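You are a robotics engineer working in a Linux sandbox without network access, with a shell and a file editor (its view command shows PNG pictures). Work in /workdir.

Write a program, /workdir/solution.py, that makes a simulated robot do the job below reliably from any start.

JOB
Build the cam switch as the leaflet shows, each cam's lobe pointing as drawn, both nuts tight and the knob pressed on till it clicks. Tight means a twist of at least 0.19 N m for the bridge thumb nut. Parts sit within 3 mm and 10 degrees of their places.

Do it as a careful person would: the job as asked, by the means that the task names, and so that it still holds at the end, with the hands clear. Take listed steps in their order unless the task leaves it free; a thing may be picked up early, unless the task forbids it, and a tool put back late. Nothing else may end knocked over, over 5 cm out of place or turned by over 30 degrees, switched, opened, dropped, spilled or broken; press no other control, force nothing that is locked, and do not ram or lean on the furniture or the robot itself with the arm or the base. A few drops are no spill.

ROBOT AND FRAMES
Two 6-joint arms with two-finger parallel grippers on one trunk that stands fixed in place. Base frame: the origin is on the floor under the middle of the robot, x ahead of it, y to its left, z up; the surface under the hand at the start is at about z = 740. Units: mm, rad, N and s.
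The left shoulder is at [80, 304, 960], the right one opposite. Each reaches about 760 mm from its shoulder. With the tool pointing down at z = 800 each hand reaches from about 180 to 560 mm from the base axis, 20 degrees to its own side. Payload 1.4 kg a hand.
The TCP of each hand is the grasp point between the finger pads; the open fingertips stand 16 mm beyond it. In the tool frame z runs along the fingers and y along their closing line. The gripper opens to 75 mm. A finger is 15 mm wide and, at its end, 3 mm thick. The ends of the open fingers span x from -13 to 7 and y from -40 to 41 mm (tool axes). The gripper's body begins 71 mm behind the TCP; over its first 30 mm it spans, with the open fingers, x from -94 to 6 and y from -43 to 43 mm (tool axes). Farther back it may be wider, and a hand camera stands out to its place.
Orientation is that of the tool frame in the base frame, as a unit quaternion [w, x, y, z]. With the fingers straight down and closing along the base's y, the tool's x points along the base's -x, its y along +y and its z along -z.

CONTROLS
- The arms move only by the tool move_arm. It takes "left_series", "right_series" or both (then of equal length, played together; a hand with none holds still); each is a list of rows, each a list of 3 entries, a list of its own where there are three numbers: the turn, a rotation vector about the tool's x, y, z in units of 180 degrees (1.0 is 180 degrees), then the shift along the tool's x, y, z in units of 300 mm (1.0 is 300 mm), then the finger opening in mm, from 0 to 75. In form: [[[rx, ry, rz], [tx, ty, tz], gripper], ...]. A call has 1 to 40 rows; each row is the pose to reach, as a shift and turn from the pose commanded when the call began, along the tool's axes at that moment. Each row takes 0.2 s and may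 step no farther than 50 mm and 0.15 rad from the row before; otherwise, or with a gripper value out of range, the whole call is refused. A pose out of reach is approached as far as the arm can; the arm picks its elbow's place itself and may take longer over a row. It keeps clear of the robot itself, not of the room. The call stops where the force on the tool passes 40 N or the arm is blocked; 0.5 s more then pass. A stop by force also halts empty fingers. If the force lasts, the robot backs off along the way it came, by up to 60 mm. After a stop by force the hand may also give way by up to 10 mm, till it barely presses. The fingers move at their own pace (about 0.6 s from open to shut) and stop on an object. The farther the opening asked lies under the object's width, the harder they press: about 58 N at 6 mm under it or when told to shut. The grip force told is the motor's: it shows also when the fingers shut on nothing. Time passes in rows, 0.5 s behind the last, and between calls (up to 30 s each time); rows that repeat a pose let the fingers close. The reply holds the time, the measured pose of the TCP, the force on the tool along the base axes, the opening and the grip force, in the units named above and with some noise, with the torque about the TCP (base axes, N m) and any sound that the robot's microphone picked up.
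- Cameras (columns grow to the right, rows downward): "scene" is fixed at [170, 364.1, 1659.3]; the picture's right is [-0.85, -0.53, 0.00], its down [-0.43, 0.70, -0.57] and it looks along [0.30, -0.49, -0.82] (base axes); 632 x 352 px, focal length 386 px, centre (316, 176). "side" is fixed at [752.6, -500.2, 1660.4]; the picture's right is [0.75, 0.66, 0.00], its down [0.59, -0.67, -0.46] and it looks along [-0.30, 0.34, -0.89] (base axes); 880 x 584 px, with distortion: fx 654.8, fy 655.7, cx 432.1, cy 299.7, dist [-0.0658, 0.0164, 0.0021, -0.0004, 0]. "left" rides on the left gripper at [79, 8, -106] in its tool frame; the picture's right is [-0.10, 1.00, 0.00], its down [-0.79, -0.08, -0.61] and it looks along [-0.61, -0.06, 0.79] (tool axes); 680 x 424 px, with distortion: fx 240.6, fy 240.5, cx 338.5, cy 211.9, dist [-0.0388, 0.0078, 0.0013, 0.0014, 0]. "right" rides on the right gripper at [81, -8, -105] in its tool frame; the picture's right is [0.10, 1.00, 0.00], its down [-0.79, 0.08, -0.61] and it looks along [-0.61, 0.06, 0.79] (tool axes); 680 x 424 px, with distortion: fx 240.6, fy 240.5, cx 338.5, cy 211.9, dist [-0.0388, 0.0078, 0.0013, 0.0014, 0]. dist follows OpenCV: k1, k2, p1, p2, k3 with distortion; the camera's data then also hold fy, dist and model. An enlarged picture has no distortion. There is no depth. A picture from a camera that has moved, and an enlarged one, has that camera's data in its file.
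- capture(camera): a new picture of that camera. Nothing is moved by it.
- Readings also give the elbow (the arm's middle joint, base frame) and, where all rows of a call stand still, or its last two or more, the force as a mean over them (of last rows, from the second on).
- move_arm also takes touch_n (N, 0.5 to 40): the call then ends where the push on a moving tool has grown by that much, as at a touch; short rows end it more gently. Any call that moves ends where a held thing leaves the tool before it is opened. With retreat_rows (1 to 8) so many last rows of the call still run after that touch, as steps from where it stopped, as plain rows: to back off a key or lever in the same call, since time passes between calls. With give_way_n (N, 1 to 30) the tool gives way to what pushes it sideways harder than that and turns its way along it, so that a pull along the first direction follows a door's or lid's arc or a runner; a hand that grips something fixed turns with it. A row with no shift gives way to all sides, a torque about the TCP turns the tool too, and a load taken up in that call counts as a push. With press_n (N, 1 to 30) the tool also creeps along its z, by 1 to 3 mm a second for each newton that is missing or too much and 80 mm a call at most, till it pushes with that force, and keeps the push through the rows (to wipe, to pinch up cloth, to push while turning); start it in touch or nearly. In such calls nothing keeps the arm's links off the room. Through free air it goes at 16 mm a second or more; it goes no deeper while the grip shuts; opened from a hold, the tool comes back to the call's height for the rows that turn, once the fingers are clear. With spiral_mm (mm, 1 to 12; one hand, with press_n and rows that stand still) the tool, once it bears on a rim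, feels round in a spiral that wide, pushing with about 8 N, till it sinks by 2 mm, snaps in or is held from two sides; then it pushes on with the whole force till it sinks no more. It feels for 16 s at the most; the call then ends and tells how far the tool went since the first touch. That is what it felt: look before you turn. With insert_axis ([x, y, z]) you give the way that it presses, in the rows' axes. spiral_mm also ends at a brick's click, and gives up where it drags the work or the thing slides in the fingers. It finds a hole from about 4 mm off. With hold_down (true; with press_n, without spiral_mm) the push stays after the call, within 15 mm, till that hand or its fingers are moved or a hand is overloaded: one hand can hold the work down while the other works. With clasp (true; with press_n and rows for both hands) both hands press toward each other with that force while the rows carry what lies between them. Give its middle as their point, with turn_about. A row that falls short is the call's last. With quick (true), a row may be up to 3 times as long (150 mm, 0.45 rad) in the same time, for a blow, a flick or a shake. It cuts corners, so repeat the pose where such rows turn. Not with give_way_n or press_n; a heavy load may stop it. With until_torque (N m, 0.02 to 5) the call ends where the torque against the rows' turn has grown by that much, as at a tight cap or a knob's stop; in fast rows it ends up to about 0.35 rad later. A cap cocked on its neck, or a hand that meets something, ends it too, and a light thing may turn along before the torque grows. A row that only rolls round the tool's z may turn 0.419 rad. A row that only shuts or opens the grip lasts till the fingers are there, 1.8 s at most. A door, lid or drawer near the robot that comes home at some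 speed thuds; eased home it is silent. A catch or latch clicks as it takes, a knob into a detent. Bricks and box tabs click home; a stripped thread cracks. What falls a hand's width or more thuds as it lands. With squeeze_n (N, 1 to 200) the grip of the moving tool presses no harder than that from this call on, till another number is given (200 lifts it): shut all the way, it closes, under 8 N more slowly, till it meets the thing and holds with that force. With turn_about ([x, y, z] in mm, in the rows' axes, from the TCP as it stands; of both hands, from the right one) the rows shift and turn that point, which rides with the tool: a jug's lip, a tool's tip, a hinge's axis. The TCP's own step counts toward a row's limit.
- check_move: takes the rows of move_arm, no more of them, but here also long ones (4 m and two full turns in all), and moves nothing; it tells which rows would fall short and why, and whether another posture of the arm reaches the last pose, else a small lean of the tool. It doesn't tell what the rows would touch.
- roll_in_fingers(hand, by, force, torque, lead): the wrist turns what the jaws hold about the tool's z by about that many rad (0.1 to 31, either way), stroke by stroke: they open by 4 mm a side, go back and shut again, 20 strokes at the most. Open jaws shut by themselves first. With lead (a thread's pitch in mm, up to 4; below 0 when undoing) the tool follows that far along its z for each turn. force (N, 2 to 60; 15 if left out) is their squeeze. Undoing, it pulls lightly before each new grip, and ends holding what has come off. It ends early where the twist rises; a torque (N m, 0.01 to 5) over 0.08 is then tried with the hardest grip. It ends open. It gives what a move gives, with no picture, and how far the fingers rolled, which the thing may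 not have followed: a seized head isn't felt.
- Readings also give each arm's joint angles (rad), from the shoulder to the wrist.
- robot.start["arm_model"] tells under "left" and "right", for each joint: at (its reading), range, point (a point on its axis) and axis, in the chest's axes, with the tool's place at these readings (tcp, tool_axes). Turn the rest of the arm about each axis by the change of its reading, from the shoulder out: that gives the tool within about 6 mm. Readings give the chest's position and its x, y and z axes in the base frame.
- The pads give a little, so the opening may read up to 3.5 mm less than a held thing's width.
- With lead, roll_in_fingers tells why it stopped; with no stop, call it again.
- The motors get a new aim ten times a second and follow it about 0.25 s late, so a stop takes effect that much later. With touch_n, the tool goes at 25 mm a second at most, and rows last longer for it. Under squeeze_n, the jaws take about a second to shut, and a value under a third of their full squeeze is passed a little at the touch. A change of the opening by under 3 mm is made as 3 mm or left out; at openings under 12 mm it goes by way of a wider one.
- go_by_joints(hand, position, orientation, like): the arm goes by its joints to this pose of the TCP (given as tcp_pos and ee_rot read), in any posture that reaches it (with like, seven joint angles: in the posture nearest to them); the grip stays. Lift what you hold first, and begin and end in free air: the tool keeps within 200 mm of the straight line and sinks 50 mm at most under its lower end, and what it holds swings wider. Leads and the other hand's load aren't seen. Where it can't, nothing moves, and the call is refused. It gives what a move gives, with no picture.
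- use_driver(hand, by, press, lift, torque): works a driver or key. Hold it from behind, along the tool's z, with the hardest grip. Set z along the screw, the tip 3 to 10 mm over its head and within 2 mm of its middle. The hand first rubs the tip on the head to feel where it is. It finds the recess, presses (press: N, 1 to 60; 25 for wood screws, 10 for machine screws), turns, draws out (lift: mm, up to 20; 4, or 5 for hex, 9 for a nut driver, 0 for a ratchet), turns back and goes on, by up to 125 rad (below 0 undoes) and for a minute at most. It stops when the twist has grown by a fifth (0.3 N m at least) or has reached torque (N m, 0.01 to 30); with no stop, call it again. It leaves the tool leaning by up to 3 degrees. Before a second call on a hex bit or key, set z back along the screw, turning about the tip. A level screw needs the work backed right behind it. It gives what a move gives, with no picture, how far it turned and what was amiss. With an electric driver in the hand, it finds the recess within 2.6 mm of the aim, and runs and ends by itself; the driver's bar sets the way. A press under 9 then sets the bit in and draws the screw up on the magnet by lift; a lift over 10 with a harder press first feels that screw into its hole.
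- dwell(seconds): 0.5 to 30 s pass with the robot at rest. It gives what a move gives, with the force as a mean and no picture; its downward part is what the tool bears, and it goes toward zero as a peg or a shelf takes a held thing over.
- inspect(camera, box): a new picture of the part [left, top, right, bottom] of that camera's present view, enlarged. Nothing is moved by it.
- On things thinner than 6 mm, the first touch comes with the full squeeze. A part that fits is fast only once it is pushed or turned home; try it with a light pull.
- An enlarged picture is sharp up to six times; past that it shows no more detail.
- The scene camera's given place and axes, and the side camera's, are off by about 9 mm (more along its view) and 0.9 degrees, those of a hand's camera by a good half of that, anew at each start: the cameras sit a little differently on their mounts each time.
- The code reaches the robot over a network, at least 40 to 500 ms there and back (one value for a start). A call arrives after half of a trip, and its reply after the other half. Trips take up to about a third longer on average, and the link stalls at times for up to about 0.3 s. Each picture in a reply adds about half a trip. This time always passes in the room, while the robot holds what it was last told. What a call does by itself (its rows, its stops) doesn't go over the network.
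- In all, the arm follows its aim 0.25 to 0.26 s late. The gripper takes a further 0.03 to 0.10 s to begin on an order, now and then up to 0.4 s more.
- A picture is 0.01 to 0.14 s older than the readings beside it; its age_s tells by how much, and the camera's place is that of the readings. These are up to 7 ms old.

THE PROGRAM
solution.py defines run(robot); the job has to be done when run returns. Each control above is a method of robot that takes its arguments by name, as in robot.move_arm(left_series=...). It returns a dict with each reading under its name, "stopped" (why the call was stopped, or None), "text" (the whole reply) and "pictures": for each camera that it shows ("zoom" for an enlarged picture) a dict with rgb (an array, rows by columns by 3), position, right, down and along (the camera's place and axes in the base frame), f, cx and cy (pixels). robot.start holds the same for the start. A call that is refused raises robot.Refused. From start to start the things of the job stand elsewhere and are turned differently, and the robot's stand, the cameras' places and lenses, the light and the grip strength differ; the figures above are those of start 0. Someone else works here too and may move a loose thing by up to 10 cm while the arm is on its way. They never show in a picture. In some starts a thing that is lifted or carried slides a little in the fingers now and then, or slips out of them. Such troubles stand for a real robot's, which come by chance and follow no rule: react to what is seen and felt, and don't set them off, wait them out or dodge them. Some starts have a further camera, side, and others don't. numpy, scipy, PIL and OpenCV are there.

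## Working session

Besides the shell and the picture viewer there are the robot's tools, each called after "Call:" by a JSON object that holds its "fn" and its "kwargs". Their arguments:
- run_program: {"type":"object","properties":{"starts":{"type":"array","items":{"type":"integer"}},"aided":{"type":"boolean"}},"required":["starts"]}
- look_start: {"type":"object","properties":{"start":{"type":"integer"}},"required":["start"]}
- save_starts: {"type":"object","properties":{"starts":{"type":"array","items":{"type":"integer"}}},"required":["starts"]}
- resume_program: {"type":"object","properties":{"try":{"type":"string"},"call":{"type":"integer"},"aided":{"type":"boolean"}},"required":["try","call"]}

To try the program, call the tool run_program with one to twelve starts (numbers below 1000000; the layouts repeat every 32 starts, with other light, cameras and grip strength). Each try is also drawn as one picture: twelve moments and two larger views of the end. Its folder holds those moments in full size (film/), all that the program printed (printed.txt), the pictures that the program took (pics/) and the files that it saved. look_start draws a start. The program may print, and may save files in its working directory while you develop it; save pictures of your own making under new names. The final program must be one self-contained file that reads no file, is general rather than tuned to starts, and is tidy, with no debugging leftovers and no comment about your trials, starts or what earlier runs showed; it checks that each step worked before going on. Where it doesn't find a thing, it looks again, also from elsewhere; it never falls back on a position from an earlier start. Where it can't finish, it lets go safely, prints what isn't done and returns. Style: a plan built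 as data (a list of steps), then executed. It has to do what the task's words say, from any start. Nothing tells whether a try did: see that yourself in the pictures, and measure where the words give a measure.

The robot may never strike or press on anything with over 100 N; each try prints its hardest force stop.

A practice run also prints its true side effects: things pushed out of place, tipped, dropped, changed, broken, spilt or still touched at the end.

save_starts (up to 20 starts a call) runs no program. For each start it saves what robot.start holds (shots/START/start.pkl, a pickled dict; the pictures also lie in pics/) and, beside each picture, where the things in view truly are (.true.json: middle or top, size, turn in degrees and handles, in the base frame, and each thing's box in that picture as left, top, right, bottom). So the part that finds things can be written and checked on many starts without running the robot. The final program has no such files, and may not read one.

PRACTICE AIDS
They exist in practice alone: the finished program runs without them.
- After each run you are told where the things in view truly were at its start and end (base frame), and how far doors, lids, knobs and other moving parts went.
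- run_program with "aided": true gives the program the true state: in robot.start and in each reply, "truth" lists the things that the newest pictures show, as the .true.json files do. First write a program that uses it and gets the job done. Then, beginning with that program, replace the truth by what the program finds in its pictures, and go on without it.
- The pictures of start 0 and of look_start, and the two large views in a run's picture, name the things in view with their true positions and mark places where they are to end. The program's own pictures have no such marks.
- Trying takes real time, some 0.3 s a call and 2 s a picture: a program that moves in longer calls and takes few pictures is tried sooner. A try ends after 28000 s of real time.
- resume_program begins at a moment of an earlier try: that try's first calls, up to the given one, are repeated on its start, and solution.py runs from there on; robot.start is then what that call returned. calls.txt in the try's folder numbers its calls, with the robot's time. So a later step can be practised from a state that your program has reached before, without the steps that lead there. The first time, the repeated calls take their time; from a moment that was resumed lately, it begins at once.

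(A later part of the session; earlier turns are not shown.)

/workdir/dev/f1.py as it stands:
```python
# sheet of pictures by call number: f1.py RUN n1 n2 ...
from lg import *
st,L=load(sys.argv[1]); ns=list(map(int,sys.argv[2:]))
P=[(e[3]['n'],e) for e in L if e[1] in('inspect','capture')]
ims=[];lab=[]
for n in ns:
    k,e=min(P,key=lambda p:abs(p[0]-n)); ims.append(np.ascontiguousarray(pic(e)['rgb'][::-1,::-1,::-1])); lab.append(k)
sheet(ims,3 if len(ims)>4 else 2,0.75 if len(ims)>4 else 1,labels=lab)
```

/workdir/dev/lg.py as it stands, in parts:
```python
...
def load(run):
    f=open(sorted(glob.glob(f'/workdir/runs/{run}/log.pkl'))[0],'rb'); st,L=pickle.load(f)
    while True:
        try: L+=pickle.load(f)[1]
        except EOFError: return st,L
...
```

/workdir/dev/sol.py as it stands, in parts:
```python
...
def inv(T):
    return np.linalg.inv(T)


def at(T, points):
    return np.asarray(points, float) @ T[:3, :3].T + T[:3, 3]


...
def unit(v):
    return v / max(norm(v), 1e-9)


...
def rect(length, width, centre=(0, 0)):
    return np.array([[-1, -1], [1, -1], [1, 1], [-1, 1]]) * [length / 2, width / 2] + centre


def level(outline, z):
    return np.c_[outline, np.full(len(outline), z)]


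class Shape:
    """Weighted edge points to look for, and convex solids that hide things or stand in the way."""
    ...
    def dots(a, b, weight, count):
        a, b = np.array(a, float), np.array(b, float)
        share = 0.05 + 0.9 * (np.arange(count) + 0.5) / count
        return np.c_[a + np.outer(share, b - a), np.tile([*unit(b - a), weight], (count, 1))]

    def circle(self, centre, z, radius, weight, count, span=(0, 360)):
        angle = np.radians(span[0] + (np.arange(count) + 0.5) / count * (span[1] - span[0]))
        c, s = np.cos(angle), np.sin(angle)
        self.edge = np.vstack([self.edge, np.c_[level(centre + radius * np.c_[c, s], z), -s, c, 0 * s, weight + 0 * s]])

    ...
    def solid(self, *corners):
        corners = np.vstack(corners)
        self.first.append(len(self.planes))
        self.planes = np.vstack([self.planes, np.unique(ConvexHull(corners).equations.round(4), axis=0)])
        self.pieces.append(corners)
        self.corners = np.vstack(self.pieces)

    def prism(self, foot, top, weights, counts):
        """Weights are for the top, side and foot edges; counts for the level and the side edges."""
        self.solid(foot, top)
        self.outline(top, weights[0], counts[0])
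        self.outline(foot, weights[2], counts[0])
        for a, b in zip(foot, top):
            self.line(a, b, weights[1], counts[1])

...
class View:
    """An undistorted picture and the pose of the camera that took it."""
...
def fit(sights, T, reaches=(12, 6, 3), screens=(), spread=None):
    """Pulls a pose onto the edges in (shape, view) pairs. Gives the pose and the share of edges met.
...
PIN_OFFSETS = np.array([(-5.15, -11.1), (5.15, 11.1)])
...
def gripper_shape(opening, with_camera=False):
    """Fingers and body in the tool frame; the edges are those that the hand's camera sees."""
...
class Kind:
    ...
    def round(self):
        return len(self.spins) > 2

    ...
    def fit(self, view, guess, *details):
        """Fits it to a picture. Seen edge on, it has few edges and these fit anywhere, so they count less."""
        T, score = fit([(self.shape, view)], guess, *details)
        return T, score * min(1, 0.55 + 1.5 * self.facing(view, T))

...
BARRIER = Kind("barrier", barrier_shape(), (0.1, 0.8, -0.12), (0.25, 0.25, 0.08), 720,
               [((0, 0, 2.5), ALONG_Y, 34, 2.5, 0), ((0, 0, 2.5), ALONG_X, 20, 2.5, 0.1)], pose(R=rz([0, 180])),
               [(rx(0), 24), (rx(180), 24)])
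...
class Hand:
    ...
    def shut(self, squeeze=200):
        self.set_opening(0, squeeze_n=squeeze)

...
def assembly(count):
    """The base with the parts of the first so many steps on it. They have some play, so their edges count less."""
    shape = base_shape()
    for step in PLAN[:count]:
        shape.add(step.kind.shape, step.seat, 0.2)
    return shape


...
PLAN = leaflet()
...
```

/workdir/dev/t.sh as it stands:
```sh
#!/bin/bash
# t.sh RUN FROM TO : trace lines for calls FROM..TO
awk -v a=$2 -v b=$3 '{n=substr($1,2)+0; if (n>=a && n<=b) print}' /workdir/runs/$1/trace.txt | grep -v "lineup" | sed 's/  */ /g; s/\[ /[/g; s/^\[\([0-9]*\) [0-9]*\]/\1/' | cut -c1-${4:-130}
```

View /workdir/v/m.png

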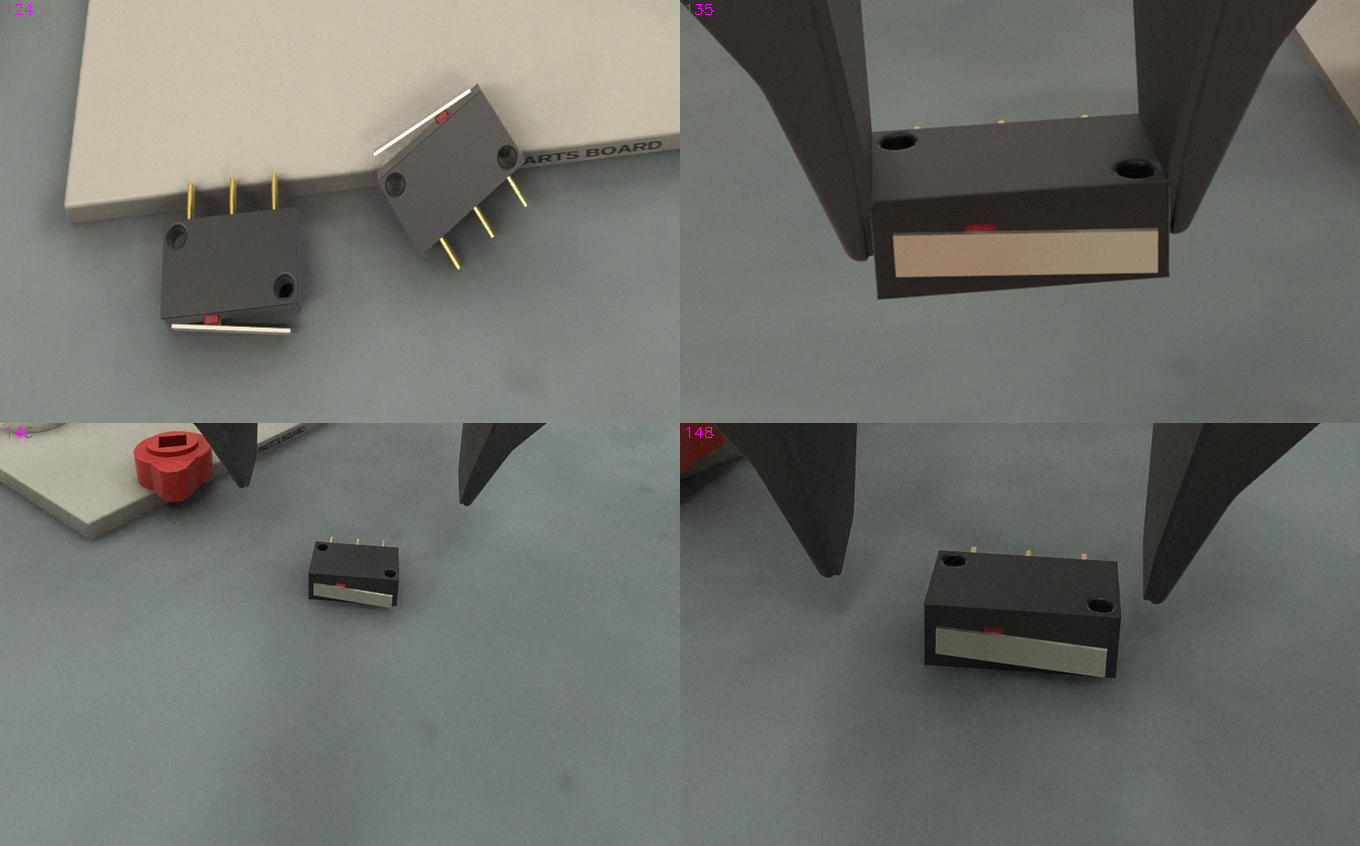

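```bash
cd /workdir; dev/t.sh 031_start53 786 830 | head -50; echo ...; grep -v "lineup\|stroke" runs/031_start53/trace.txt | tail -22 | sed 's/  */ /g' | cut -c1-150; tail -12 runs/031_start53/printed.txt | cut -c1-200
```

```text
786 base 0.79 [-0.18 0.99 -0.3 ] [0.01 -0.03 0.08]
786 SEAT 12 0.9 [0.73 -0.22 0.23] [0.08 -0.16 -0.09]
786 === step 13 thumb nut
790 spot thumb nut [490.26 349.11 753. ] 0.75 True
790 fetch thumb nut left [1.37 inf] [490.1 349.24 739.7 ] 0.95 29.05 41.0
792 again 0.79 [-0.57 -5.15 -1.59] [-0.07 -0.55 6.44]
794 again 0.77 [0.01 0.24 -0.47] [0.07 0. -7.63]
795 sunk 7.03 [0.39 -0.5 1.05]
796 sunk 1.05 [-0.75 -0.78 -0.97]
797 closed 23.5 50.9
798 TROUBLE the left arm was stopped on its way
804 spot thumb nut [488.87 320.3 753. ] 0.71 True
804 fetch thumb nut left [1.37 inf] [493.39 319.59 732.28] 0.84 29.17 41.0
806 again 0.68 [-1.1 0.27 2.44] [-0.02 -0.27 -0.45]
808 again 0.57 [0.15 -0.45 -0.09] [-0.08 -0.09 -3.11]
809 sunk 5.98 [-0.03 0.72 -0.24]
810 closed 22.7 51.1
812 grip 0.42 22.7 [0.04 -1.11 -0.03] [-0.27 0.6 -1.48]
812 TROUBLE the thumb nut cannot be made out in the hand
812 route 13 left 1.25 6.0 3.48
814 down [-1.32 0.14 -2.37]
816 fetch thumb nut left [1.38 2.12] [345. -170. 740.] 0.0 30.0 41.0
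818 again 0.68 [-2.23 -0.79 -2.33] [-0.47 -0. 7.15]
820 again 0.55 [-0.1 0.29 0.27] [0.08 -0.3 -8.78]
821 sunk 4.92 [0.71 -0.05 1.6 ]
822 sunk 1.6 [0.99 0.07 1.49]
823 sunk 1.49 [0.99 0.17 1.5 ]
824 closed 22.7 50.8
826 grip 0.45 22.7 [0.17 -0.04 0.14] [0.07 -0.45 -3.88]
826 TROUBLE the thumb nut cannot be made out in the hand
826 route 13 left 1.33 6.0 3.49
828 down [-0.95 -1.48 -2.1 ]
830 fetch thumb nut left [1.38 2.12] [345. -170. 740.] 0.0 30.0 41.0
...
[836 1240] again 0.57 [0.6 0.46 0.23] [0.34 0.25 7.87]
[837 1242] sunk 7.12 [ 1.22 -1.23 3.55]
[838 1245] sunk 3.55 [ 0.71 -0.61 1.45]
[839 1247] sunk 1.45 [ 0.91 -0.51 1.45]
[840 1248] closed 22.7 51.0
[842 1250] grip 0.46 22.7 [ 1.12 -0.03 -0.25] [ 0.14 -0.5 -4.39]
[842 1250] route 13 left 1.25 6.0 3.48
[845 1255] base 0.7 [ 1.57 0.37 -1.12] [0.07 0.15 0.2 ]
[845 1255] grip 0.57 22.7 [-0.15 -0.74 0.38] [-0.04 -0.22 -0.16]
[845 1255] gap 33.76 [2.2 3.33] [ 2.8 -1.17 -0.46] 0.21
[848 1258] base 0.7 [-0.98 -0.84 0.2 ] [-0.05 0. -0.1 ]
[848 1258] grip 0.57 22.7 [ 0.36 1.27 -0.53] [ 0.39 -0.05 0.93]
[848 1258] gap 7.18 [0.26 4.08] [ 1.39 -0.29 0.22] 0.16
[852 1261] base 0.7 [-0.19 -0.02 0.01] [ 0.02 0. -0.05]
[852 1261] grip 0.52 22.7 [-0.21 -0.04 0.02] [ 0.01 0.51 -0.27]
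[852 1261] gap 7.11 [0.18 2.2 ] [0.98 0.16 0.14] 0.32
[855 1264] base 0.7 [-0.09 0.11 0.17] [-0.03 0.08 0.03]
[855 1264] grip 0.5 22.7 [-0.07 -0.53 0.33] [ 0.11 -0.29 -0.71]
[855 1264] entered [-0.43 -0.61 -5.45] [-0.12 0.12 0.1 ]
[859 1268] base 0.7 [ 0.64 -0.16 -0.07] [ 0.1 -0.12 -0.05]
[859 1268] SEAT 13 0.6 [-0.27 -1.07 -3.14] [-1.05 0.25 0.04]
[862 1271] base 0.71 [-0.6 -0.46 -0.14] [-0.03 0.03 -0.04]
  File "solution.py", line 1814, in _attempt
    return _att(self,a)
  File "solution.py", line 1389, in attempt
    return action()
  File "solution.py", line 1402, in advance
    return self.step.finish(self, height)
           ~~~~~~~~~~~~~~~~^^^^^^^^^^^^^^
  File "solution.py", line 1684, in screw_home
    hand.follow(self.over_seat(hand, low, grips[:middle + 1]))
                                     ^^^
UnboundLocalError: cannot access local variable 'low' where it is not associated with a value
real 2692 cpu 125 MB 267
```

```bash
cd /workdir; for s in 42 47 48 51 52; do echo "== $s"; a=$(grep -n "step 13" runs/031_start$s/trace.txt | cut -d: -f1); sed -n "${a},\$p" runs/031_start$s/trace.txt | grep "TROUBLE\|SEAT\|tighten\|=== \|press" | sed 's/  */ /g; s/SEAT 1[345] //; s/\] \[[^]]*\]$/]/' | cut -c1-100 | tail -34; done | awk '{printf "%s | ", $0} END {print ""}' | sed 's/== /\n== /g' | cut -c1-1500
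```

```text
== 42 | [544 777] =
== step 13 thumb nut | [582 824] 0.65 [-0.16 0.17 5.86] | [609 917] 0.67 [0.48 0.24 4.74] | [631 999] 0.67 [0.13 0.07 2.36] | [653 1079] 0.66 [ 0.11 -0.16 0.53] | [655 1086] TROUBLE the left arm was stopped on its way | [658 1087] 0.68 [-0.1 -0.07 1.28] | [687 1176] tighten [0.17 0.19 0.32 0.35 0.43] | [691 1180] 0.66 [ 0.23 -0.35 0.56] | [693 1187] =
== step 14 thumb nut | [726 1222] 0.76 [0.63 0.32 5.45] | [753 1292] 0.73 [0.16 0.41 5.02] | [775 1354] 0.75 [0.15 0.31 3.81] | [797 1417] 0.71 [0.19 0.35 2.56] | [819 1479] 0.73 [0.3 0.58 1.18] | [841 1541] 0.76 [0.1 0.22 0.37] | [857 1587] tighten [0.24 0.36 0.54] | [861 1591] 0.72 [0.27 0.42 0.23] | [863 1597] =
== step 15 knob | [957 1704] 0.82 [-0.08 0.58 1.36] | [963 1712] press 10 [5.1, -2.6, 9.8] None | [964 1713] press 14 [-1.7, 1.1, 11.0] None | [965 1714] press 18 [1.2, -1.3, 15.3] None | [966 1716] press 22 [-0.2, 0.1, 19.3] snap | [970 1719] 0.81 [-0.01 0.18 0.3 ] | 
== 47 | [762 1103] =
== step 13 thumb nut | [787 1146] 0.72 [-0.24 -0.02 6.44] | [814 1232] 0.79 [-0.14 0.28 4.41] | [836 1306] 0.78 [-0.17 0.32 2.88] | [858 1380] 0.77 [-0.09 0.23 1.28] | [881 1462] tighten [0.15 0.39] | [885 1465] 0.76 [-0.14 0.35 0.05] | [887 1473] =
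== step 14 thumb nut | [918 1515] 0.71 [0.41 0.45 6.06] | [946 1606] 0.73 [-0.43 0.01 4.45] | [968 1681] 0.74 [-0.03 -0.03 3.11] | [990 1756] 0.72 [-0.1 -0.07 0.82] | [1009 1822] tighten [0.29 0.4 ] | [1013 1826] 0.72 [-0.3 -0.02 -0.36] | [1015 1833] =
== step 15 knob | [1055 1895] 0.63 [-0.01 -0.33 1.2 ] | [1061 1908] press 10 [0.7, 0.0, 10.2] None | [1062 1910] press 14 [6.0, 3.9, 14.2] None | [1063 1912] press 18 [5.9, 3.1, 18.1] None | [1064 1913] press 22 [1.2, 1.3, 19.6] None | [1065 1915] press 26 [5.4, 3.0, 23.3] snap | [1069 1918] 0.83 [-0.26 0.36 -0.17] | 
== 48 | [590 991] =
== step 13 thumb nut | [621 1039] 0.74 [-0.49 0.24 6.84] | [648 1134] 0.67 [0.1 0.24 4.23] | [670 1218] 0.66 [0.01 0.02 2.15] | [692 1301] 0.7 [0.12 0.08 0.41] | [708 1353] tighten [0.29 0.29 0.15 0.05 0.09 0.33 0.49] | [712 1358] 0.68 [ 0.44 -0.4 1.08] | [714 1366] =
== step 14 thumb nut | [778 1453] 0.64 [-0.04 0.33 5.88] | [805 1544] 0.78 [-0.14 0.43 4.41] | [827 1622] 0.8 [0. 0.06 3.25] | [849 1701] 0.8 [-0.09 0.15 1.76] | [871 1778] 0.78 [-0.1 0.27 0.33] | [881 1813] tighten [0.38] | [885 1817] 0.77 [-0.22 0.46 0.12] | [887 1824] =
== step 15 knob | [928 1880] 0.8 [-0.03 0.39 1.06] | [935 1896] press 10 [-4.2, 2.1, 7.1] None | [936 1897] press 14 [-1.4, 1.4, 11.5] None | [937 1899] press 18 [4.3, -1.0, 16.7] None | [938 1900] press 22 [-5.5, 3.2, 17.8] None | [939 1902] press 26 [-2.1, 0.9, 22.6] None | [940 1904] press 30 [-2.2, 1.1, 25.1] snap | [944 1908] 0.81 [0.18 0.17 0.03] | 
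== 51 | [546 787] =
== step 13 thumb nut | [576 832] 0.69 [0.36 0.13 5.56] | [603 926] 0.77 [ 0.27 -0.5 5.21] | [625 1008] 0.77 [ 0.04 -0.34 2.96] | [647 1094] 0.8 [ 0.48 -0.55 1.45] | [653 1120] TROUBLE the left arm was stopped on its way | [656 1121] 0.68 [ 0.04 -0.06 -0.09] | [669 1157] tighten [0.41] | [673 1160] 0.77 [ 0.02 0.15 -0.31] | [675 1167] =
== step 14 thumb nut | [724 1221] 0.69 [0.51 0.34 5.94] | [751 1302] 0.78 [-0.18 0.2 4.91] | [773 1375] 0.77 [-0.12 0.26 3.38] | [795 1447] 0.76 [-0.05 0.09 2.06] | [817 1519] 0.77 [-0.11 0.36 0.27] | [832 1564] tighten [0.36 0.29 0.2 0.06 0.2 0.44] | [836 1568] 0.78 [-0.19 0.29 0.4 ] | [838 1575] =
== step 15 knob | [866 1615] 0.8 [0.07 0.21 1.53] | [873 1631] press 10 [0.9, -1.0, 7.8] None | [874 1632] press 14 [-2.3, 0.5, 11.5] snap | [878 1636] 0.77 [0.32 0.43 0.45] | 
== 52 | [713 1258] =
== step 14 thumb nut | [720 1271] TROUBLE the thumb nut is no longer where it was seen | [727 1285] TROUBLE the thumb nut is no longer where it was seen | [734 1299] TROUBLE the thumb nut is no longer where it was seen | [741 1313] TROUBLE the thumb nut is no longer where it was seen | [750 1331] TROUBLE the thumb nut is no longer where it was seen | [810 1424] 0.77 [-0.14 0.16 5.67] | [837 1519] 0.74 [-0.47 0.05 4.26] | [859 1601] 0.73 [-0.19 0.11 2.42] | [877 1674] TROUBLE the right arm was stopped on its way | [880 1675] 0.75 [0.02 0.11 0.46] | [898 1730] tighten [0.31 0.38] | [902 1733] 0.71 [ 0.37 -0.05 0.36] | [904 1741] =
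== step 15 knob | [911 1755] TROUBLE the knob is no longer where it was seen | [918 1769] TROUBLE the knob is no longer where it was seen | [925 1784] TROUBLE the knob is no longer where it was seen | [932 1798] TROUBLE the knob is no longer where it was seen | [939 1813] TROUBLE the knob is no longer where it was seen | [946 1827] TROUBLE the knob is no longer where it was seen | [953 1842] TROUBLE the knob is no longer where it was seen | [960 1856] TROUBLE the knob is no longer where it was seen | [967 1870] TROUBLE the knob is no longer where it was seen | [974 1884] TROUBLE the knob is no longer where it was seen | [981 1898] TROUBLE the knob is no longer where it was seen | [988 1913] TROUBLE the knob is no longer where it was seen | [995 1927] TROUBLE the knob is no longer where it was seen | [1002 1941] TROUBLE the knob is no longer where it was seen | [1009 1956] TROUBLE the knob is no longer where it was seen | [1016 1970] TROUBLE the knob is no longer where it was seen | [1023 1985] TROUBLE the knob is no longer where it was seen | [1030 1999] TROUBLE the knob is no longer where it was seen | [1037 2013] TROUBLE the knob is no longer where it was seen | [1044 2028] TROUBLE the knob is no longer where it was seen | 
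```

```bash
cd /workdir/dev; python3 f1.py 031_start53 790 794 804 812 820 852 855 859 862; grep -h "closed" ../runs/031_start4[278]/trace.txt ../runs/031_start5[12]/trace.txt | awk '$4>20 && $4<26 {printf "%s ", $4}'
```

```text
23.0 23.8 22.7 22.5 23.0 23.7 22.5 23.1 23.8 22.8 23.8 23.8 22.8 23.2 23.8 23.8 
```

View /workdir/v/m.png

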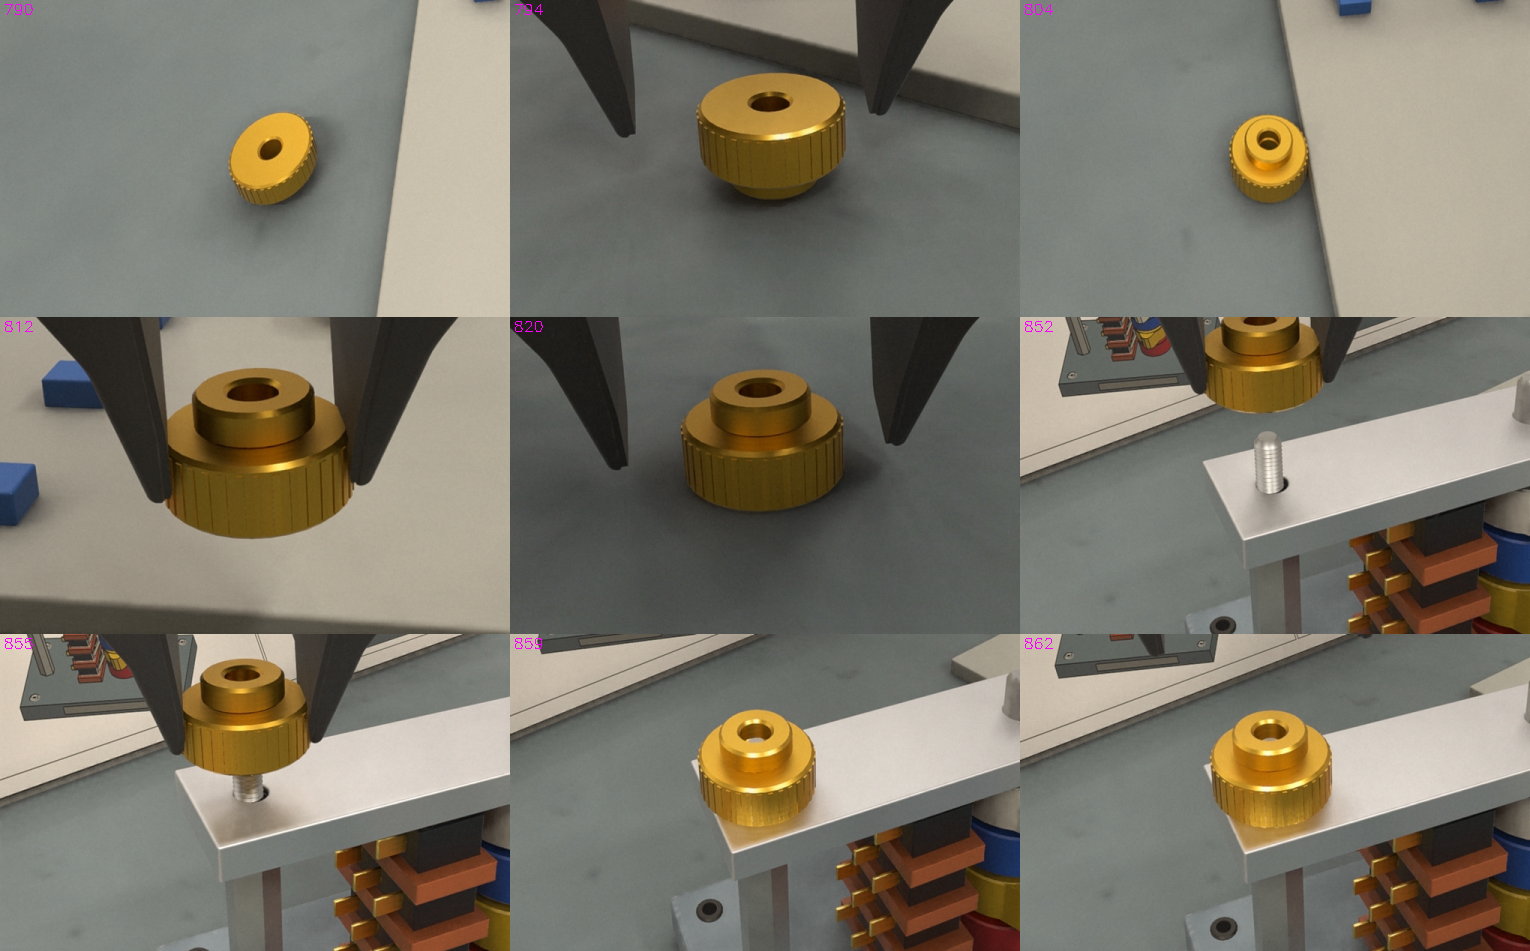

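```bash
cd /workdir/dev; cat > h12.py <<'E'
from lg import *
import os
for d in sorted(glob.glob('/workdir/runs/0[23]*')):
    if not os.path.exists(d+'/log.pkl'): continue
    run=os.path.basename(d); st,L=load(run); shut={}; step=None
    for e in L:
        if e[1]=='move_arm':
            s='left' if 'left_series' in e[2] else 'right'; r=e[3]
            if 'squeeze_n' in e[2] and e[2][s+'_series'][-1][2]==0: shut[s]=(r['clock'],np.array(r[s+'_tcp_pos']),e[2]['squeeze_n'],r[s+'_gripper_width'])
            if r['stopped'] and 'left the tool' in r['stopped'] and s in shut and shut[s][2]>100:
                print(run,r['n'],s,'dt',round(r['clock']-shut[s][0],1),'moved',np.array(r[s+'_tcp_pos'])-shut[s][1],'w',shut[s][3],r[s+'_gripper_width'],r.get('heard'))
    print(run,len(L),end='; ')
E
python3 h12.py | sed 's/; /\n/g' | grep dt; ls ../runs | awk -F_ '{print $1}' | uniq -c | tail -12 | tr '\n' ' '; grep -c "slid in" ../runs/0{29,31}*/trace.txt | grep -v ":0"
```

```text
      1 020       1 021       1 022       1 023       1 024       1 025       1 026       1 027       1 028      10 029       1 030      12 031 ../runs/029_start32/trace.txt:16
../runs/029_start33/trace.txt:2
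../runs/029_start34/trace.txt:11
../runs/029_start35/trace.txt:13
../runs/029_start36/trace.txt:7
../runs/029_start38/trace.txt:1
../runs/029_start39/trace.txt:1
../runs/029_start40/trace.txt:2
../runs/029_start41/trace.txt:1Traceback (most recent call last):
  File "/workdir/dev/h12.py", line 5, in <module>
    run=os.path.basename(d); st,L=load(run); shut={}; step=None
                                  ~~~~^^^^^
  File "/workdir/dev/lg.py", line 8, in load
    f=open(sorted(glob.glob(f'/workdir/runs/{run}/log.pkl'))[0],'rb'); st,L=pickle.load(f)
                                                                            ~~~~~~~~~~~^^^
EOFError: Ran out of input
```

```bash
cd /workdir/dev; sed -i "s/    if not os.path.exists(d+'\/log.pkl'): continue/    if not os.path.exists(d+'\/log.pkl') or os.path.getsize(d+'\/log.pkl')<1000: continue/" h12.py; python3 h12.py | sed 's/; /\n/g' | grep dt; grep -h "slipped out" ../runs/0{29,31}*/trace.txt | wc -l; for f in ../runs/031*/trace.txt; do echo -n "$f: "; grep " grip " $f | sed 's/\[ */[/g; s/[][]/ /g' | awk '{d=sqrt($6^2+$7^2+$8^2); a=sqrt($9^2+$10^2)} (d>4||a>12) {printf "%s(%.0f,%.0f) ", $1,d,a} END {print ""}' | cut -c1-200; done
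```

```text
0
../runs/031_start42/trace.txt: 
../runs/031_start43/trace.txt: 944(16,37) 961(6,16) 
../runs/031_start44/trace.txt: 
../runs/031_start45/trace.txt: 
../runs/031_start46/trace.txt: 305(7,29) 308(5,27) 
../runs/031_start47/trace.txt: 
../runs/031_start48/trace.txt: 
../runs/031_start49/trace.txt: 309(4,4) 
../runs/031_start50/trace.txt: 612(6,11) 638(13,3) 662(7,6) 686(9,3) 710(9,4) 734(10,5) 762(9,4) 
../runs/031_start51/trace.txt: 
../runs/031_start52/trace.txt: 
../runs/031_start53/trace.txt: 112(10,2) 270(9,24) 274(8,6) Traceback (most recent call last):
  File "/workdir/dev/h12.py", line 5, in <module>
    run=os.path.basename(d); st,L=load(run); shut={}; step=None
                                  ~~~~^^^^^
  File "/workdir/dev/lg.py", line 8, in load
    f=open(sorted(glob.glob(f'/workdir/runs/{run}/log.pkl'))[0],'rb'); st,L=pickle.load(f)
                                                                            ~~~~~~~~~~~^^^
EOFError: Ran out of input
```

```bash
cd /workdir/dev; python3 - <<'E'
import re
s=open('h12.py').read().replace("run=os.path.basename(d); st,L=load(run); shut={}; step=None","run=os.path.basename(d); shut={}\n    try: st,L=load(run)\n    except Exception: continue").replace("    print(run,len(L),end='; ')\n","")
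open('h12.py','w').write(s)
E
python3 h12.py; ls -la ../runs/02[3-8]*/log.pkl | cut -c24-; df -h /workdir | tail -1
```

```text
031_start52 550 right dt 5.3 moved [-63.7  82.1 126. ] w 29.0 0.0 None
031_start53 798 left dt 2.0 moved [-1.7 -0.6 37.8] w 23.5 0.0 None
t 5163153 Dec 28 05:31 ../runs/023_start0/log.pkl
t 5031808 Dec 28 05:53 ../runs/024_start0/log.pkl
t 4429636 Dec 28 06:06 ../runs/025_start0/log.pkl
t 3207146 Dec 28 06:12 ../runs/026_start0/log.pkl
t 3523664 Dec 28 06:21 ../runs/027_start0/log.pkl
t 2550918 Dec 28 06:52 ../runs/028_start0/log.pkl
/dev/vda        252G  7.5G   74G  10% /
```

```bash
cd /workdir/dev; cat h6.py h4.py n1.py; ls -la entries.pkl
```

```text
from n1 import *
import os
R=[]
for f in sorted(glob.glob('../runs/031*/trace.txt')+glob.glob('../runs/029*/trace.txt')):
    run=f.split('/')[2]; V=views(run); k=-1; last=None
    for l in open(f):
        w=l.replace('[',' ').replace(']',' ').split()
        if w[2]=='===': k=int(w[4])
        elif w[2]=='gap': last=(int(w[0]),np.array(list(map(float,w[3:6]))))
        elif w[2]=='entered':
            n=int(w[0]); e,i=dict.__getitem__(V,n); d=np.array(list(map(float,w[3:9])))
            ray=unit(PLAN[k].seat[:3,3]+UP*PLAN[k].travel-at(inv(i['base']),i['cam'][:3,3])); u=unit(ray[:2])
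            ew,iw=dict.__getitem__(V,n-1)
            R.append(dict(run=run,n=n,k=k,d=d,along=d[:2]@u,side=u[0]*d[1]-u[1]*d[0],ang=degrees_between(ray,-UP),close=(pic(e)|{'rgb':list(e[3]['pictures'].values())[0]['rgb']},i),wide=(pic(ew)|{'rgb':list(ew[3]['pictures'].values())[0]['rgb']},iw),last=last,
               before=(lambda m:[(pic(dict.__getitem__(V,j)[0])|{'rgb':list(dict.__getitem__(V,j)[0][3]['pictures'].values())[0]['rgb']},dict.__getitem__(V,j)[1]) for j in (m-1,m)])(last[0])))
pickle.dump(R,open('entries.pkl','wb'))
for name in ('barrier','switch','cam','bridge','nut','knob'):
    S=[r for r in R if name in PLAN[r['k']].kind.name]
    A=np.array([[r['along'],r['side'],r['d'][2],r['ang']] for r in S]); ok=A[:,2]<-4.5
    print(name,'in',ok.sum(),'mean',A[ok].mean(0),'sd',A[ok].std(0),'| miss',(~ok).sum(),A[~ok].mean(0) if (~ok).any() else '',A[~ok].std(0) if (~ok).any() else '')
for r in R:
    if r['k']==15: print(r['run'],r['n'],np.array([r['along'],r['side'],r['d'][2],r['ang']]))
from n1 import *
ims=[]
for run,ns in (('031_start44',(56,59,79,82,86)),('031_start45',(55,58,67,74)),('031_start48',None),('031_start42',None)):
    V=views(run)
    if ns is None:
        ns=[int(l.split()[0][1:]) for l in open(f'../runs/{run}/trace.txt') if 'entered' in l][:1]
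    for n in ns:
        v=V[n]; i=v.info; nx=V[min(m for m in V if m>n)].info; nx=nx if nx['grip'] is not None else i
        scr=[(gripper_shape(round(i['width']*2)/2),i['tool'])]
        T=i['tool']@inv(nx['grip']); ray=unit(at(T,BARRIER.middle)-v.camera[:3,3])
        out=[]
        for d in (-6,-3,0,3,6):
            F,s=fit([(BARRIER.shape,v)],shifted(T,ray*d),(6,3,3),scr)
            out.append(f'{(F[:3,3]-T[:3,3])@ray:.1f}/{s:.2f}')
        print(run,n,'pad',at(inv(i['tool'])@T,BARRIER.middle),out,'f',round(v.f))
    p=v.pixel(at(T,[[*PIN_OFFSETS[0],5],[*PIN_OFFSETS[1],5]]))
    big=View(dict(rgb=cv2.resize(v.rgb,None,fx=5,fy=5,interpolation=cv2.INTER_CUBIC),f=v.f*5,cx=(v.centre[0]+.5)*5,cy=(v.centre[1]+.5)*5),v.camera)
    im=draw(big,[(BARRIER.shape,T,scr)],24)
    for x,y in (p*5).astype(int): ims.append(im[max(0,y-150):y+150,max(0,x-170):x+170][::-1,::-1]); ims.append(np.ascontiguousarray(big.rgb[...,::-1])[max(0,y-150):y+150,max(0,x-170):x+170][::-1,::-1])
sheet(ims,4)
from lg import *
import sol
class Lazy(dict):
    def __getitem__(s,n):
        e,i=dict.__getitem__(s,n); v=View(pic(e),i['cam']); v.info=i; return v
def views(run):
    st,L=load(run); out=Lazy()
    for e,f in zip(L,L[1:]):
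        if e[1]=='inspect' and f[1]=='note' and 'look' in f[2]: out[e[3]['n']]=(e,f[2])
    return out
def nut(p):
    R,Rb,zc,rc,H,c,rh,rh2,c2=p
    shape = Shape()
    shape.cone(AXIS, 0, rc, zc, rc, 1, 3)
    shape.cone(AXIS, zc, R, H-c, R, 1, 5)
    shape.cone(AXIS, H-c, Rb, H, Rb-c)
    shape.circle(AXIS,0,rc+.01,1,20); shape.circle(AXIS,zc,Rb,1,32); shape.circle(AXIS,H-c,Rb+.01,.7,32); shape.circle(AXIS,H,Rb-c,.7,32)
    shape.circle(AXIS,H,rh,1,12)
    return shape
if __name__=='__main__':
    V=views('020_start0'); S=[]
    for n in (505,507,510,518,527,542,570):
        v=V[n]; i=v.info; scr=[(gripper_shape(round(i['width']*2)/2),i['tool'])]
        g=i['tool']@inv(i['grip']) if i['grip'] is not None else pose([431.5,259,738.5])
        T,s=track(NUT.shape,[v],g,8,scr); S.append([v,T,scr]); print(n,s,T[:3,3])
    def score(p,keep=False):
        sh=nut(p); t=0
        for it in S:
            T,s=fit([(sh,it[0])],it[1],(5,3,3),it[2]); t+=s
            if keep: it[1]=T
        return t/len(S)
    p=np.array([12.1,12.1,4.8,7.6,14.3,.8,3.6,3,0.]); best=score(p,True)
    for st in (.4,.2,.2,.1,.1,.05):
        for k in range(2,7):
            for d in (st,-st):
                q=p.copy(); q[k]+=d; s=score(q)
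                if s>best: p,best=q,s; score(p,True)
        print(p,best)
    sh=nut(p)
    sheet([draw(v,[(sh,T,scr)],20)[::-1,::-1] for v,T,scr in [S[k] for k in (0,2,3,6)]],2)
    for v,T,scr in S: print(T[:3,3],(inv(T)@v.info['tool'])[:3,3],lean(T@pose(R=rx(180))))
-rw-r--r-- 1 agent agent 102425467 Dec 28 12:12 entries.pkl
```

```bash
cd /workdir/dev; cat > h13.py <<'E'
from lg import *
R=[r for r in pickle.load(open('entries.pkl','rb')) if PLAN[r['k']].kind is BARRIER]
S=[]
for r in R:
    p,i=r['close']; p=dict(p); p['rgb']=cv2.imdecode(p['rgb'],1); v=View(p,i['cam'])
    scr=[(gripper_shape(round(i['width']*2)/2),i['tool']),(assembly(r['k']),i['base'])]
    T=i['tool']@inv(i['grip']); S.append((r,v,T,scr,i))
# base pose as measured after the look: recover from d
def model(L,W,H,rh,wh=1,wf=0.7):
    shape = Shape(); z0=(5-H)/2
    shape.prism(level(rect(L, W), z0), level(rect(L, W), 5-z0), (1, 0.5, wf), (10, 2))
    for hole, z in product(PIN_OFFSETS, (0, 5)): shape.circle(hole, z, rh, wh, 12)
    return shape
def ev(p,show=False):
    sh=model(*p); out=[]
    for r,v,T,scr,i in S:
        if 'T0' not in r: r['T0']=fit([(BARRIER.shape,v)],T,(6,3,3),scr)[0]
        F,s=fit([(sh,v)],r['T0'],(4,3,3),scr)
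        M=inv(i['base']); d=r['d'][:3]+(M@F)[:3,3]-(M@r['T0'])[:3,3]
        ray=unit(at(M,F[:3,3])-at(M,v.camera[:3,3])); u=unit(ray[:2])
        out.append([s,d[:2]@u,u[0]*d[1]-u[1]*d[0],d[2],r['ang'],r['d'][2]])
        if show: print(r['run'],r['n'],np.array(out[-1]))
    A=np.array(out); ok=A[:,5]<-4.5; lo=A[:,4]<38
    print(p,'score %.3f'%A[:,0].mean(),'in lo',(ok&lo).sum(),A[ok&lo,1].mean().round(2),A[ok&lo,1].std().round(2),'hi',(ok&~lo).sum(),A[ok&~lo,1].mean().round(2),A[ok&~lo,1].std().round(2),'miss z',np.round(A[~ok,3],1))
    return A
if __name__=='__main__':
    for p in [(20,34,5,1.86),(19.85,33.85,4.85,1.86),(19.7,33.7,4.7,1.86),(19.55,33.55,4.55,1.86),(19.7,33.7,4.7,1.7),(19.7,33.7,4.7,2.0),(19.7,34,4.7,1.86),(19.7,33.4,4.7,1.86),(19.7,33.7,4.4,1.86),(19.4,33.7,4.7,1.86),(19.7,33.7,4.7,1.86,2)]: ev(p)
E
python3 h13.py
```

```text
(20, 34, 5, 1.86) score 0.717 in lo 6 1.19 1.48 hi 59 -0.43 2.07 miss z [-0.2 -0.7 11.2 -0.8 -2.6 -0.8 -2.5 -2.7 -2.9 -3.  -2.7 -3.1 -2.6 -2.9 -2.9 -1.7 -1.6 -1.5 -1.1 -1.3 -1.  -1.9 -1.9 -1.7 -3.8 -2.4 -0.3 -4.  -4. ]
(19.85, 33.85, 4.85, 1.86) score 0.697 in lo 6 0.79 1.49 hi 59 -1.07 2.08 miss z [-0.2 -0.7 10.9 -0.4 -2.1 -0.6 -1.2 -1.1 -1.5 -1.3 -1.5 -1.6 -1.3 -1.3 -1.4 -0.4 -0.3 -0.1 -0.1 -0.   0.1 -0.7 -0.6 -0.3 -1.8 -2.   0.2 -3.5 -3.8]
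(19.7, 33.7, 4.7, 1.86) score 0.670 in lo 6 0.44 1.52 hi 59 -1.6 2.12 miss z [-0.1 -0.7 12.2  0.1 -1.7 -0.2  0.5  0.5  0.2  0.2  0.   0.3  0.4  0.4  0.5  1.3  1.4  1.5  1.8  1.7  1.7  1.   0.9  0.9 -0.9 -1.9  0.3 -3.4 -3.6]
(19.55, 33.55, 4.55, 1.86) score 0.627 in lo 6 0.1 1.41 hi 59 -2.32 2.2 miss z [-0.1 -0.7 13.   0.8 -1.9  0.8  1.1  1.3  0.9  1.1  1.5  1.4  1.6  1.7  2.   1.9  2.1  2.3  2.5  2.4  2.4  1.6  1.4  1.6 -0.3 -1.7  0.9 -3.  -3.4]
(19.7, 33.7, 4.7, 1.7) score 0.643 in lo 6 0.41 1.63 hi 59 -1.73 2.15 miss z [-0.1 -0.7 12.3  0.3 -1.8  0.3  1.2  0.1  0.5 -0.   0.1 -0.1  0.3  0.2  0.1  0.9  0.8  1.9  1.3  1.1  1.3  1.3  0.6  1.6 -0.7 -2.3 -0.2 -3.6 -3.5]
(19.7, 33.7, 4.7, 2.0) score 0.659 in lo 6 0.42 1.67 hi 59 -1.63 2.08 miss z [-0.2 -0.7 12.3  0.8 -1.8  0.2  0.3  0.1 -0.3 -0.1 -0.6  0.  -0.2  0.3  0.2  1.5  1.6  1.8  2.1  1.5  1.4  1.2  0.7  1.3 -0.9 -1.4  0.7 -3.  -3.5]
(19.7, 34, 4.7, 1.86) score 0.682 in lo 6 0.61 1.63 hi 59 -0.91 2.16 miss z [-0.1 -0.7 11.7 -0.5 -2.3 -0.2  0.2  0.3 -0.1 -0.   0.  -0.   0.3  0.3  0.2  0.7  0.8  1.   1.2  1.2  1.2  0.5  0.5  0.7 -1.4 -2.1 -0.  -3.7 -3.8]
(19.7, 33.4, 4.7, 1.86) score 0.656 in lo 6 0.31 1.42 hi 59 -2.23 2.14 miss z [-0.1 -0.7 12.1  0.4 -1.4  0.1  0.8  0.6  0.2  0.4 -0.1  0.2  0.2  0.4  0.2  0.8  1.4  1.2  1.1  1.2  1.3  0.4  0.8  1.2 -0.8 -1.4  0.9 -3.2 -3.4]
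(19.7, 33.7, 4.4, 1.86) score 0.618 in lo 6 0.42 1.5 hi 59 -1.92 2.23 miss z [-0.1 -0.6 12.6  0.5 -1.5  0.8  0.7  0.8  0.5  0.8  1.3  1.1  1.3  1.2  1.6  1.6  1.7  2.   2.1  2.   1.7  1.3  0.9  0.9 -0.7 -1.5  0.7 -3.  -3.5]
(19.4, 33.7, 4.7, 1.86) score 0.647 in lo 6 0.21 1.51 hi 59 -2.01 2.26 miss z [-0.2 -0.7 12.6  0.2 -1.6  0.5  0.9  1.3  0.9  1.   1.5  1.1  1.4  1.5  1.7  1.5  1.7  1.9  2.1  2.   2.1  1.3  1.3  1.5 -0.6 -1.7  0.4 -3.3 -3.5]
(19.7, 33.7, 4.7, 1.86, 2) score 0.683 in lo 6 0.48 1.52 hi 59 -1.35 2.15 miss z [-0.1 -0.7 11.8  0.  -2.4 -0.2  0.4  0.4 -0.   0.2  0.1  0.4  0.4  0.5  0.5  1.2  1.4  1.4  1.7  1.4  1.6  0.9  0.8  0.8 -0.9 -2.   0.2 -3.7 -3.6]
```

```bash
cd /workdir/dev; cat > h14.py <<'E'
from h13 import *
import h13
class Box(Shape):
    def edges(s,eye):
        out=[s.edge]; half=np.array(s.size)/2; mid=np.array([0,0,2.5]); r=s.r
        for axis in range(3):
            i,j=(axis+1)%3,(axis+2)%3; e=np.eye(3)
            for a,b in product((-1,1),repeat=2):
                c=mid+a*(half[i]-r)*e[i]+b*(half[j]-r)*e[j]; d=eye-c; d[axis]=0; d=unit(d)
                m=unit(a*e[i]+b*e[j]); w=s.wi
                if a*d[i]<0 or b*d[j]<0:
                    m=unit(m-(m@d)*d); w=1
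                if a*d[i]<0 and b*d[j]<0: continue
                wt=0.5 if axis==2 else (1 if (c[2]>2.5) else .7)
                out.append(s.dots(c+r*m-half[axis]*e[axis],c+r*m+half[axis]*e[axis],wt*w,2 if axis==2 else 10))
        return np.vstack(out)
def model(L,W,H,rh,r,wi=1,wh=1,zh=5):
    shape=Box(); shape.size=(L,W,H); shape.r=r; shape.wi=wi
    shape.solid(level(rect(L-.6*r,W-.6*r),.3*r),level(rect(L-.6*r,W-.6*r),5-.3*r))
    for hole, z in product(PIN_OFFSETS, (5-zh, zh)): shape.circle(hole, z, rh, wh, 12)
    return shape
h13.model=model
def ev2(p):
    import io,contextlib
    with contextlib.redirect_stdout(io.StringIO()): A=ev(p)
    ok=(A[:,5]<-4.5)&(A[:,0]>.55); o=''
    for lo,hi in ((0,38),(38,50),(50,58),(58,90)):
        m=ok&(A[:,4]>=lo)&(A[:,4]<hi); x=A[m,1]; o+=f' | {m.sum()} sc {A[m,0].mean():.2f} {np.median(x):.2f}±{np.median(abs(x-np.median(x)))*1.48:.2f}'
    z=A[A[:,5]>=-4.5,3]
    print(p,'%.3f'%A[:,0].mean(),o,'miss',np.round([np.median(z[6:15]),np.median(z[15:24])],1),A[A[:,5]>=-4.5,0][6:24].mean().round(2))
if __name__=='__main__':
  for r in (0,.2,.35,.5,.7): ev2((20,34,5,1.86,r))
  for r in (.35,.5): ev2((20,34,5,1.86,r,.3)); ev2((20,34,5,1.86,r,1,2)); ev2((20,34,5,1.86,r,1,1,4.85)); ev2((20,34,5,1.95,r))
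E
python3 h14.py
```

```text
(20, 34, 5, 1.86, 0) 0.716  | 6 sc 0.74 0.61±0.81 | 12 sc 0.67 -0.06±0.27 | 12 sc 0.72 -0.02±0.20 | 35 sc 0.74 0.02±0.19 miss [-2.9 -1.6] 0.71
(20, 34, 5, 1.86, 0.2) 0.711  | 6 sc 0.74 0.22±0.47 | 12 sc 0.70 -0.02±0.57 | 12 sc 0.71 -0.35±0.44 | 35 sc 0.71 -0.35±0.21 miss [-1.7 -0.6] 0.72
(20, 34, 5, 1.86, 0.35) 0.702  | 6 sc 0.75 0.07±0.44 | 12 sc 0.71 -0.08±0.63 | 12 sc 0.70 -0.44±0.59 | 34 sc 0.68 -0.52±0.26 miss [-0.9  0.7] 0.75
(20, 34, 5, 1.86, 0.5) 0.685  | 6 sc 0.75 -0.31±0.19 | 10 sc 0.74 -0.33±0.43 | 12 sc 0.68 -0.58±0.49 | 33 sc 0.65 -0.56±0.27 miss [0. 1.] 0.75
(20, 34, 5, 1.86, 0.7) 0.657  | 6 sc 0.74 -0.40±0.54 | 8 sc 0.74 -0.62±0.29 | 11 sc 0.65 -0.73±0.32 | 27 sc 0.63 -1.04±0.39 miss [0.6 1.2] 0.74
(20, 34, 5, 1.86, 0.35, 0.3) 0.713  | 6 sc 0.73 0.07±0.40 | 12 sc 0.72 -0.01±0.45 | 12 sc 0.72 -0.24±0.42 | 35 sc 0.70 -0.32±0.42 miss [-0.4  0.7] 0.73
(20, 34, 5, 1.86, 0.35, 1, 2) 0.707  | 6 sc 0.73 0.09±0.40 | 12 sc 0.73 0.05±0.68 | 12 sc 0.70 -0.07±0.46 | 34 sc 0.69 -0.32±0.46 miss [-0.8  0.6] 0.74
(20, 34, 5, 1.86, 0.35, 1, 1, 4.85) 0.714  | 6 sc 0.76 0.05±0.42 | 12 sc 0.72 -0.01±0.78 | 12 sc 0.71 -0.41±0.44 | 35 sc 0.70 -0.47±0.19 miss [-1.   0.4] 0.72
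(20, 34, 5, 1.95, 0.35) 0.703  | 6 sc 0.77 0.01±0.40 | 12 sc 0.72 0.12±0.87 | 12 sc 0.69 -0.48±0.51 | 35 sc 0.69 -0.57±0.23 miss [-1.  -0.1] 0.73
(20, 34, 5, 1.86, 0.5, 0.3) 0.715  | 6 sc 0.73 -0.32±0.11 | 12 sc 0.73 -0.34±0.42 | 12 sc 0.73 -0.31±0.47 | 35 sc 0.70 -0.51±0.58 miss [0.1 1. ] 0.73
(20, 34, 5, 1.86, 0.5, 1, 2) 0.694  | 6 sc 0.73 -0.16±0.31 | 12 sc 0.72 -0.21±0.47 | 10 sc 0.70 -0.18±0.51 | 33 sc 0.67 -0.51±0.35 miss [-0.1  0.9] 0.74
(20, 34, 5, 1.86, 0.5, 1, 1, 4.85) 0.697  | 6 sc 0.76 -0.32±0.22 | 11 sc 0.74 -0.27±0.40 | 12 sc 0.69 -0.66±0.64 | 33 sc 0.67 -0.67±0.25 miss [0. 1.] 0.74
(20, 34, 5, 1.95, 0.5) 0.684  | 6 sc 0.78 -0.24±0.33 | 11 sc 0.73 -0.23±0.53 | 12 sc 0.67 -0.59±0.38 | 33 sc 0.66 -0.70±0.28 miss [-0.2  0.9] 0.74
```

```bash
cd /workdir/dev; cat > h15.py <<'E'
from h13 import *
import io,contextlib,h13
def model(L,W,H,rh,wh=1,zh=5,wf=.7):
    shape = Shape(); z0=(5-H)/2
    shape.prism(level(rect(L, W), z0), level(rect(L, W), 5-z0), (1, 0.5, wf), (10, 2))
    for hole, z in product(PIN_OFFSETS, (5-zh, zh)): shape.circle(hole, z, rh, wh, 12)
    return shape
h13.model=model
wid=np.array([i['width'] for r,v,T,scr,i in S])
def ev2(p):
    with contextlib.redirect_stdout(io.StringIO()): A=ev(p)
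    ok=(A[:,5]<-4.5)&(A[:,0]>.55); o=''
    for j in (wid>27,wid<27):
      for lo,hi in ((0,42),(42,55),(55,90)):
        m=j&ok&(A[:,4]>=lo)&(A[:,4]<hi); x=A[m,1]; o+=f' | {m.sum()} {np.median(x):.2f}±{np.median(abs(x-np.median(x)))*1.48:.2f}' if m.any() else ' | -'
    z=A[A[:,5]>=-4.5,3]
    print(p,'%.3f'%A[:,0].mean(),o,'miss',np.round([np.median(z[6:15]),np.median(z[15:24])],1))
print(wid[[r['d'][2]>-4.5 for r,*_ in S]])
for p in [(20,34,5,1.86),(19.85,34,4.85,1.9,1,4.9),(19.85,34,4.85,1.9,2,4.9),(19.8,34,4.9,1.9,2,4.9),(19.8,34,5,1.9,2,4.9),(19.9,34,4.7,1.9,2,4.85),(19.8,34,4.8,1.9,3,4.85),(19.8,34.1,4.8,1.9,2,4.85),(19.8,34,4.8,1.9,2,4.85,.3)]: ev2(p)
E
python3 h15.py
```

```text
[33.4 33.4 33.2 33.2 33.4 33.2 33.3 33.4 33.4 33.3 33.4 33.4 33.4 33.4 33.4 33.3 33.3 33.3 33.3 33.3 33.3 33.3 33.3 33.3 33.3 33.4 33.4 33.4 32.9]
(20, 34, 5, 1.86) 0.717  | 6 0.60±0.80 | 18 -0.10±0.27 | 31 -0.01±0.12 | - | - | 10 -0.13±0.13 miss [-2.9 -1.6]
(19.85, 34, 4.85, 1.9, 1, 4.9) 0.719  | 6 0.08±0.53 | 18 -0.04±0.54 | 31 -0.20±0.14 | - | - | 10 -0.91±0.18 miss [-1.3 -0.2]
(19.85, 34, 4.85, 1.9, 2, 4.9) 0.724  | 6 0.09±0.51 | 18 -0.01±0.63 | 31 -0.11±0.28 | - | - | 10 -0.87±0.24 miss [-1.1 -0.2]
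(19.8, 34, 4.9, 1.9, 2, 4.9) 0.727  | 6 0.08±0.58 | 18 -0.01±0.56 | 31 -0.11±0.24 | - | - | 10 -1.14±0.13 miss [-1.  -0.3]
(19.8, 34, 5, 1.9, 2, 4.9) 0.726  | 6 0.22±0.69 | 18 0.02±0.41 | 31 0.02±0.14 | - | - | 10 -0.85±0.20 miss [-1.5 -0.7]
(19.9, 34, 4.7, 1.9, 2, 4.85) 0.716  | 6 0.01±0.46 | 17 -0.06±0.42 | 29 -0.02±0.39 | - | - | 10 -0.69±0.29 miss [-0.4  0.5]
(19.8, 34, 4.8, 1.9, 3, 4.85) 0.723  | 6 -0.00±0.57 | 17 0.03±0.76 | 30 -0.01±0.27 | - | - | 10 -1.03±0.31 miss [-0.3  0.2]
(19.8, 34.1, 4.8, 1.9, 2, 4.85) 0.717  | 6 0.03±0.66 | 17 0.06±0.71 | 30 0.23±0.23 | - | - | 10 -1.01±0.40 miss [-0.5  0.3]
(19.8, 34, 4.8, 1.9, 2, 4.85, 0.3) 0.716  | 6 0.09±0.49 | 18 -0.07±0.41 | 30 0.02±0.25 | - | - | 10 -0.95±0.19 miss [-0.9 -0.1]
```

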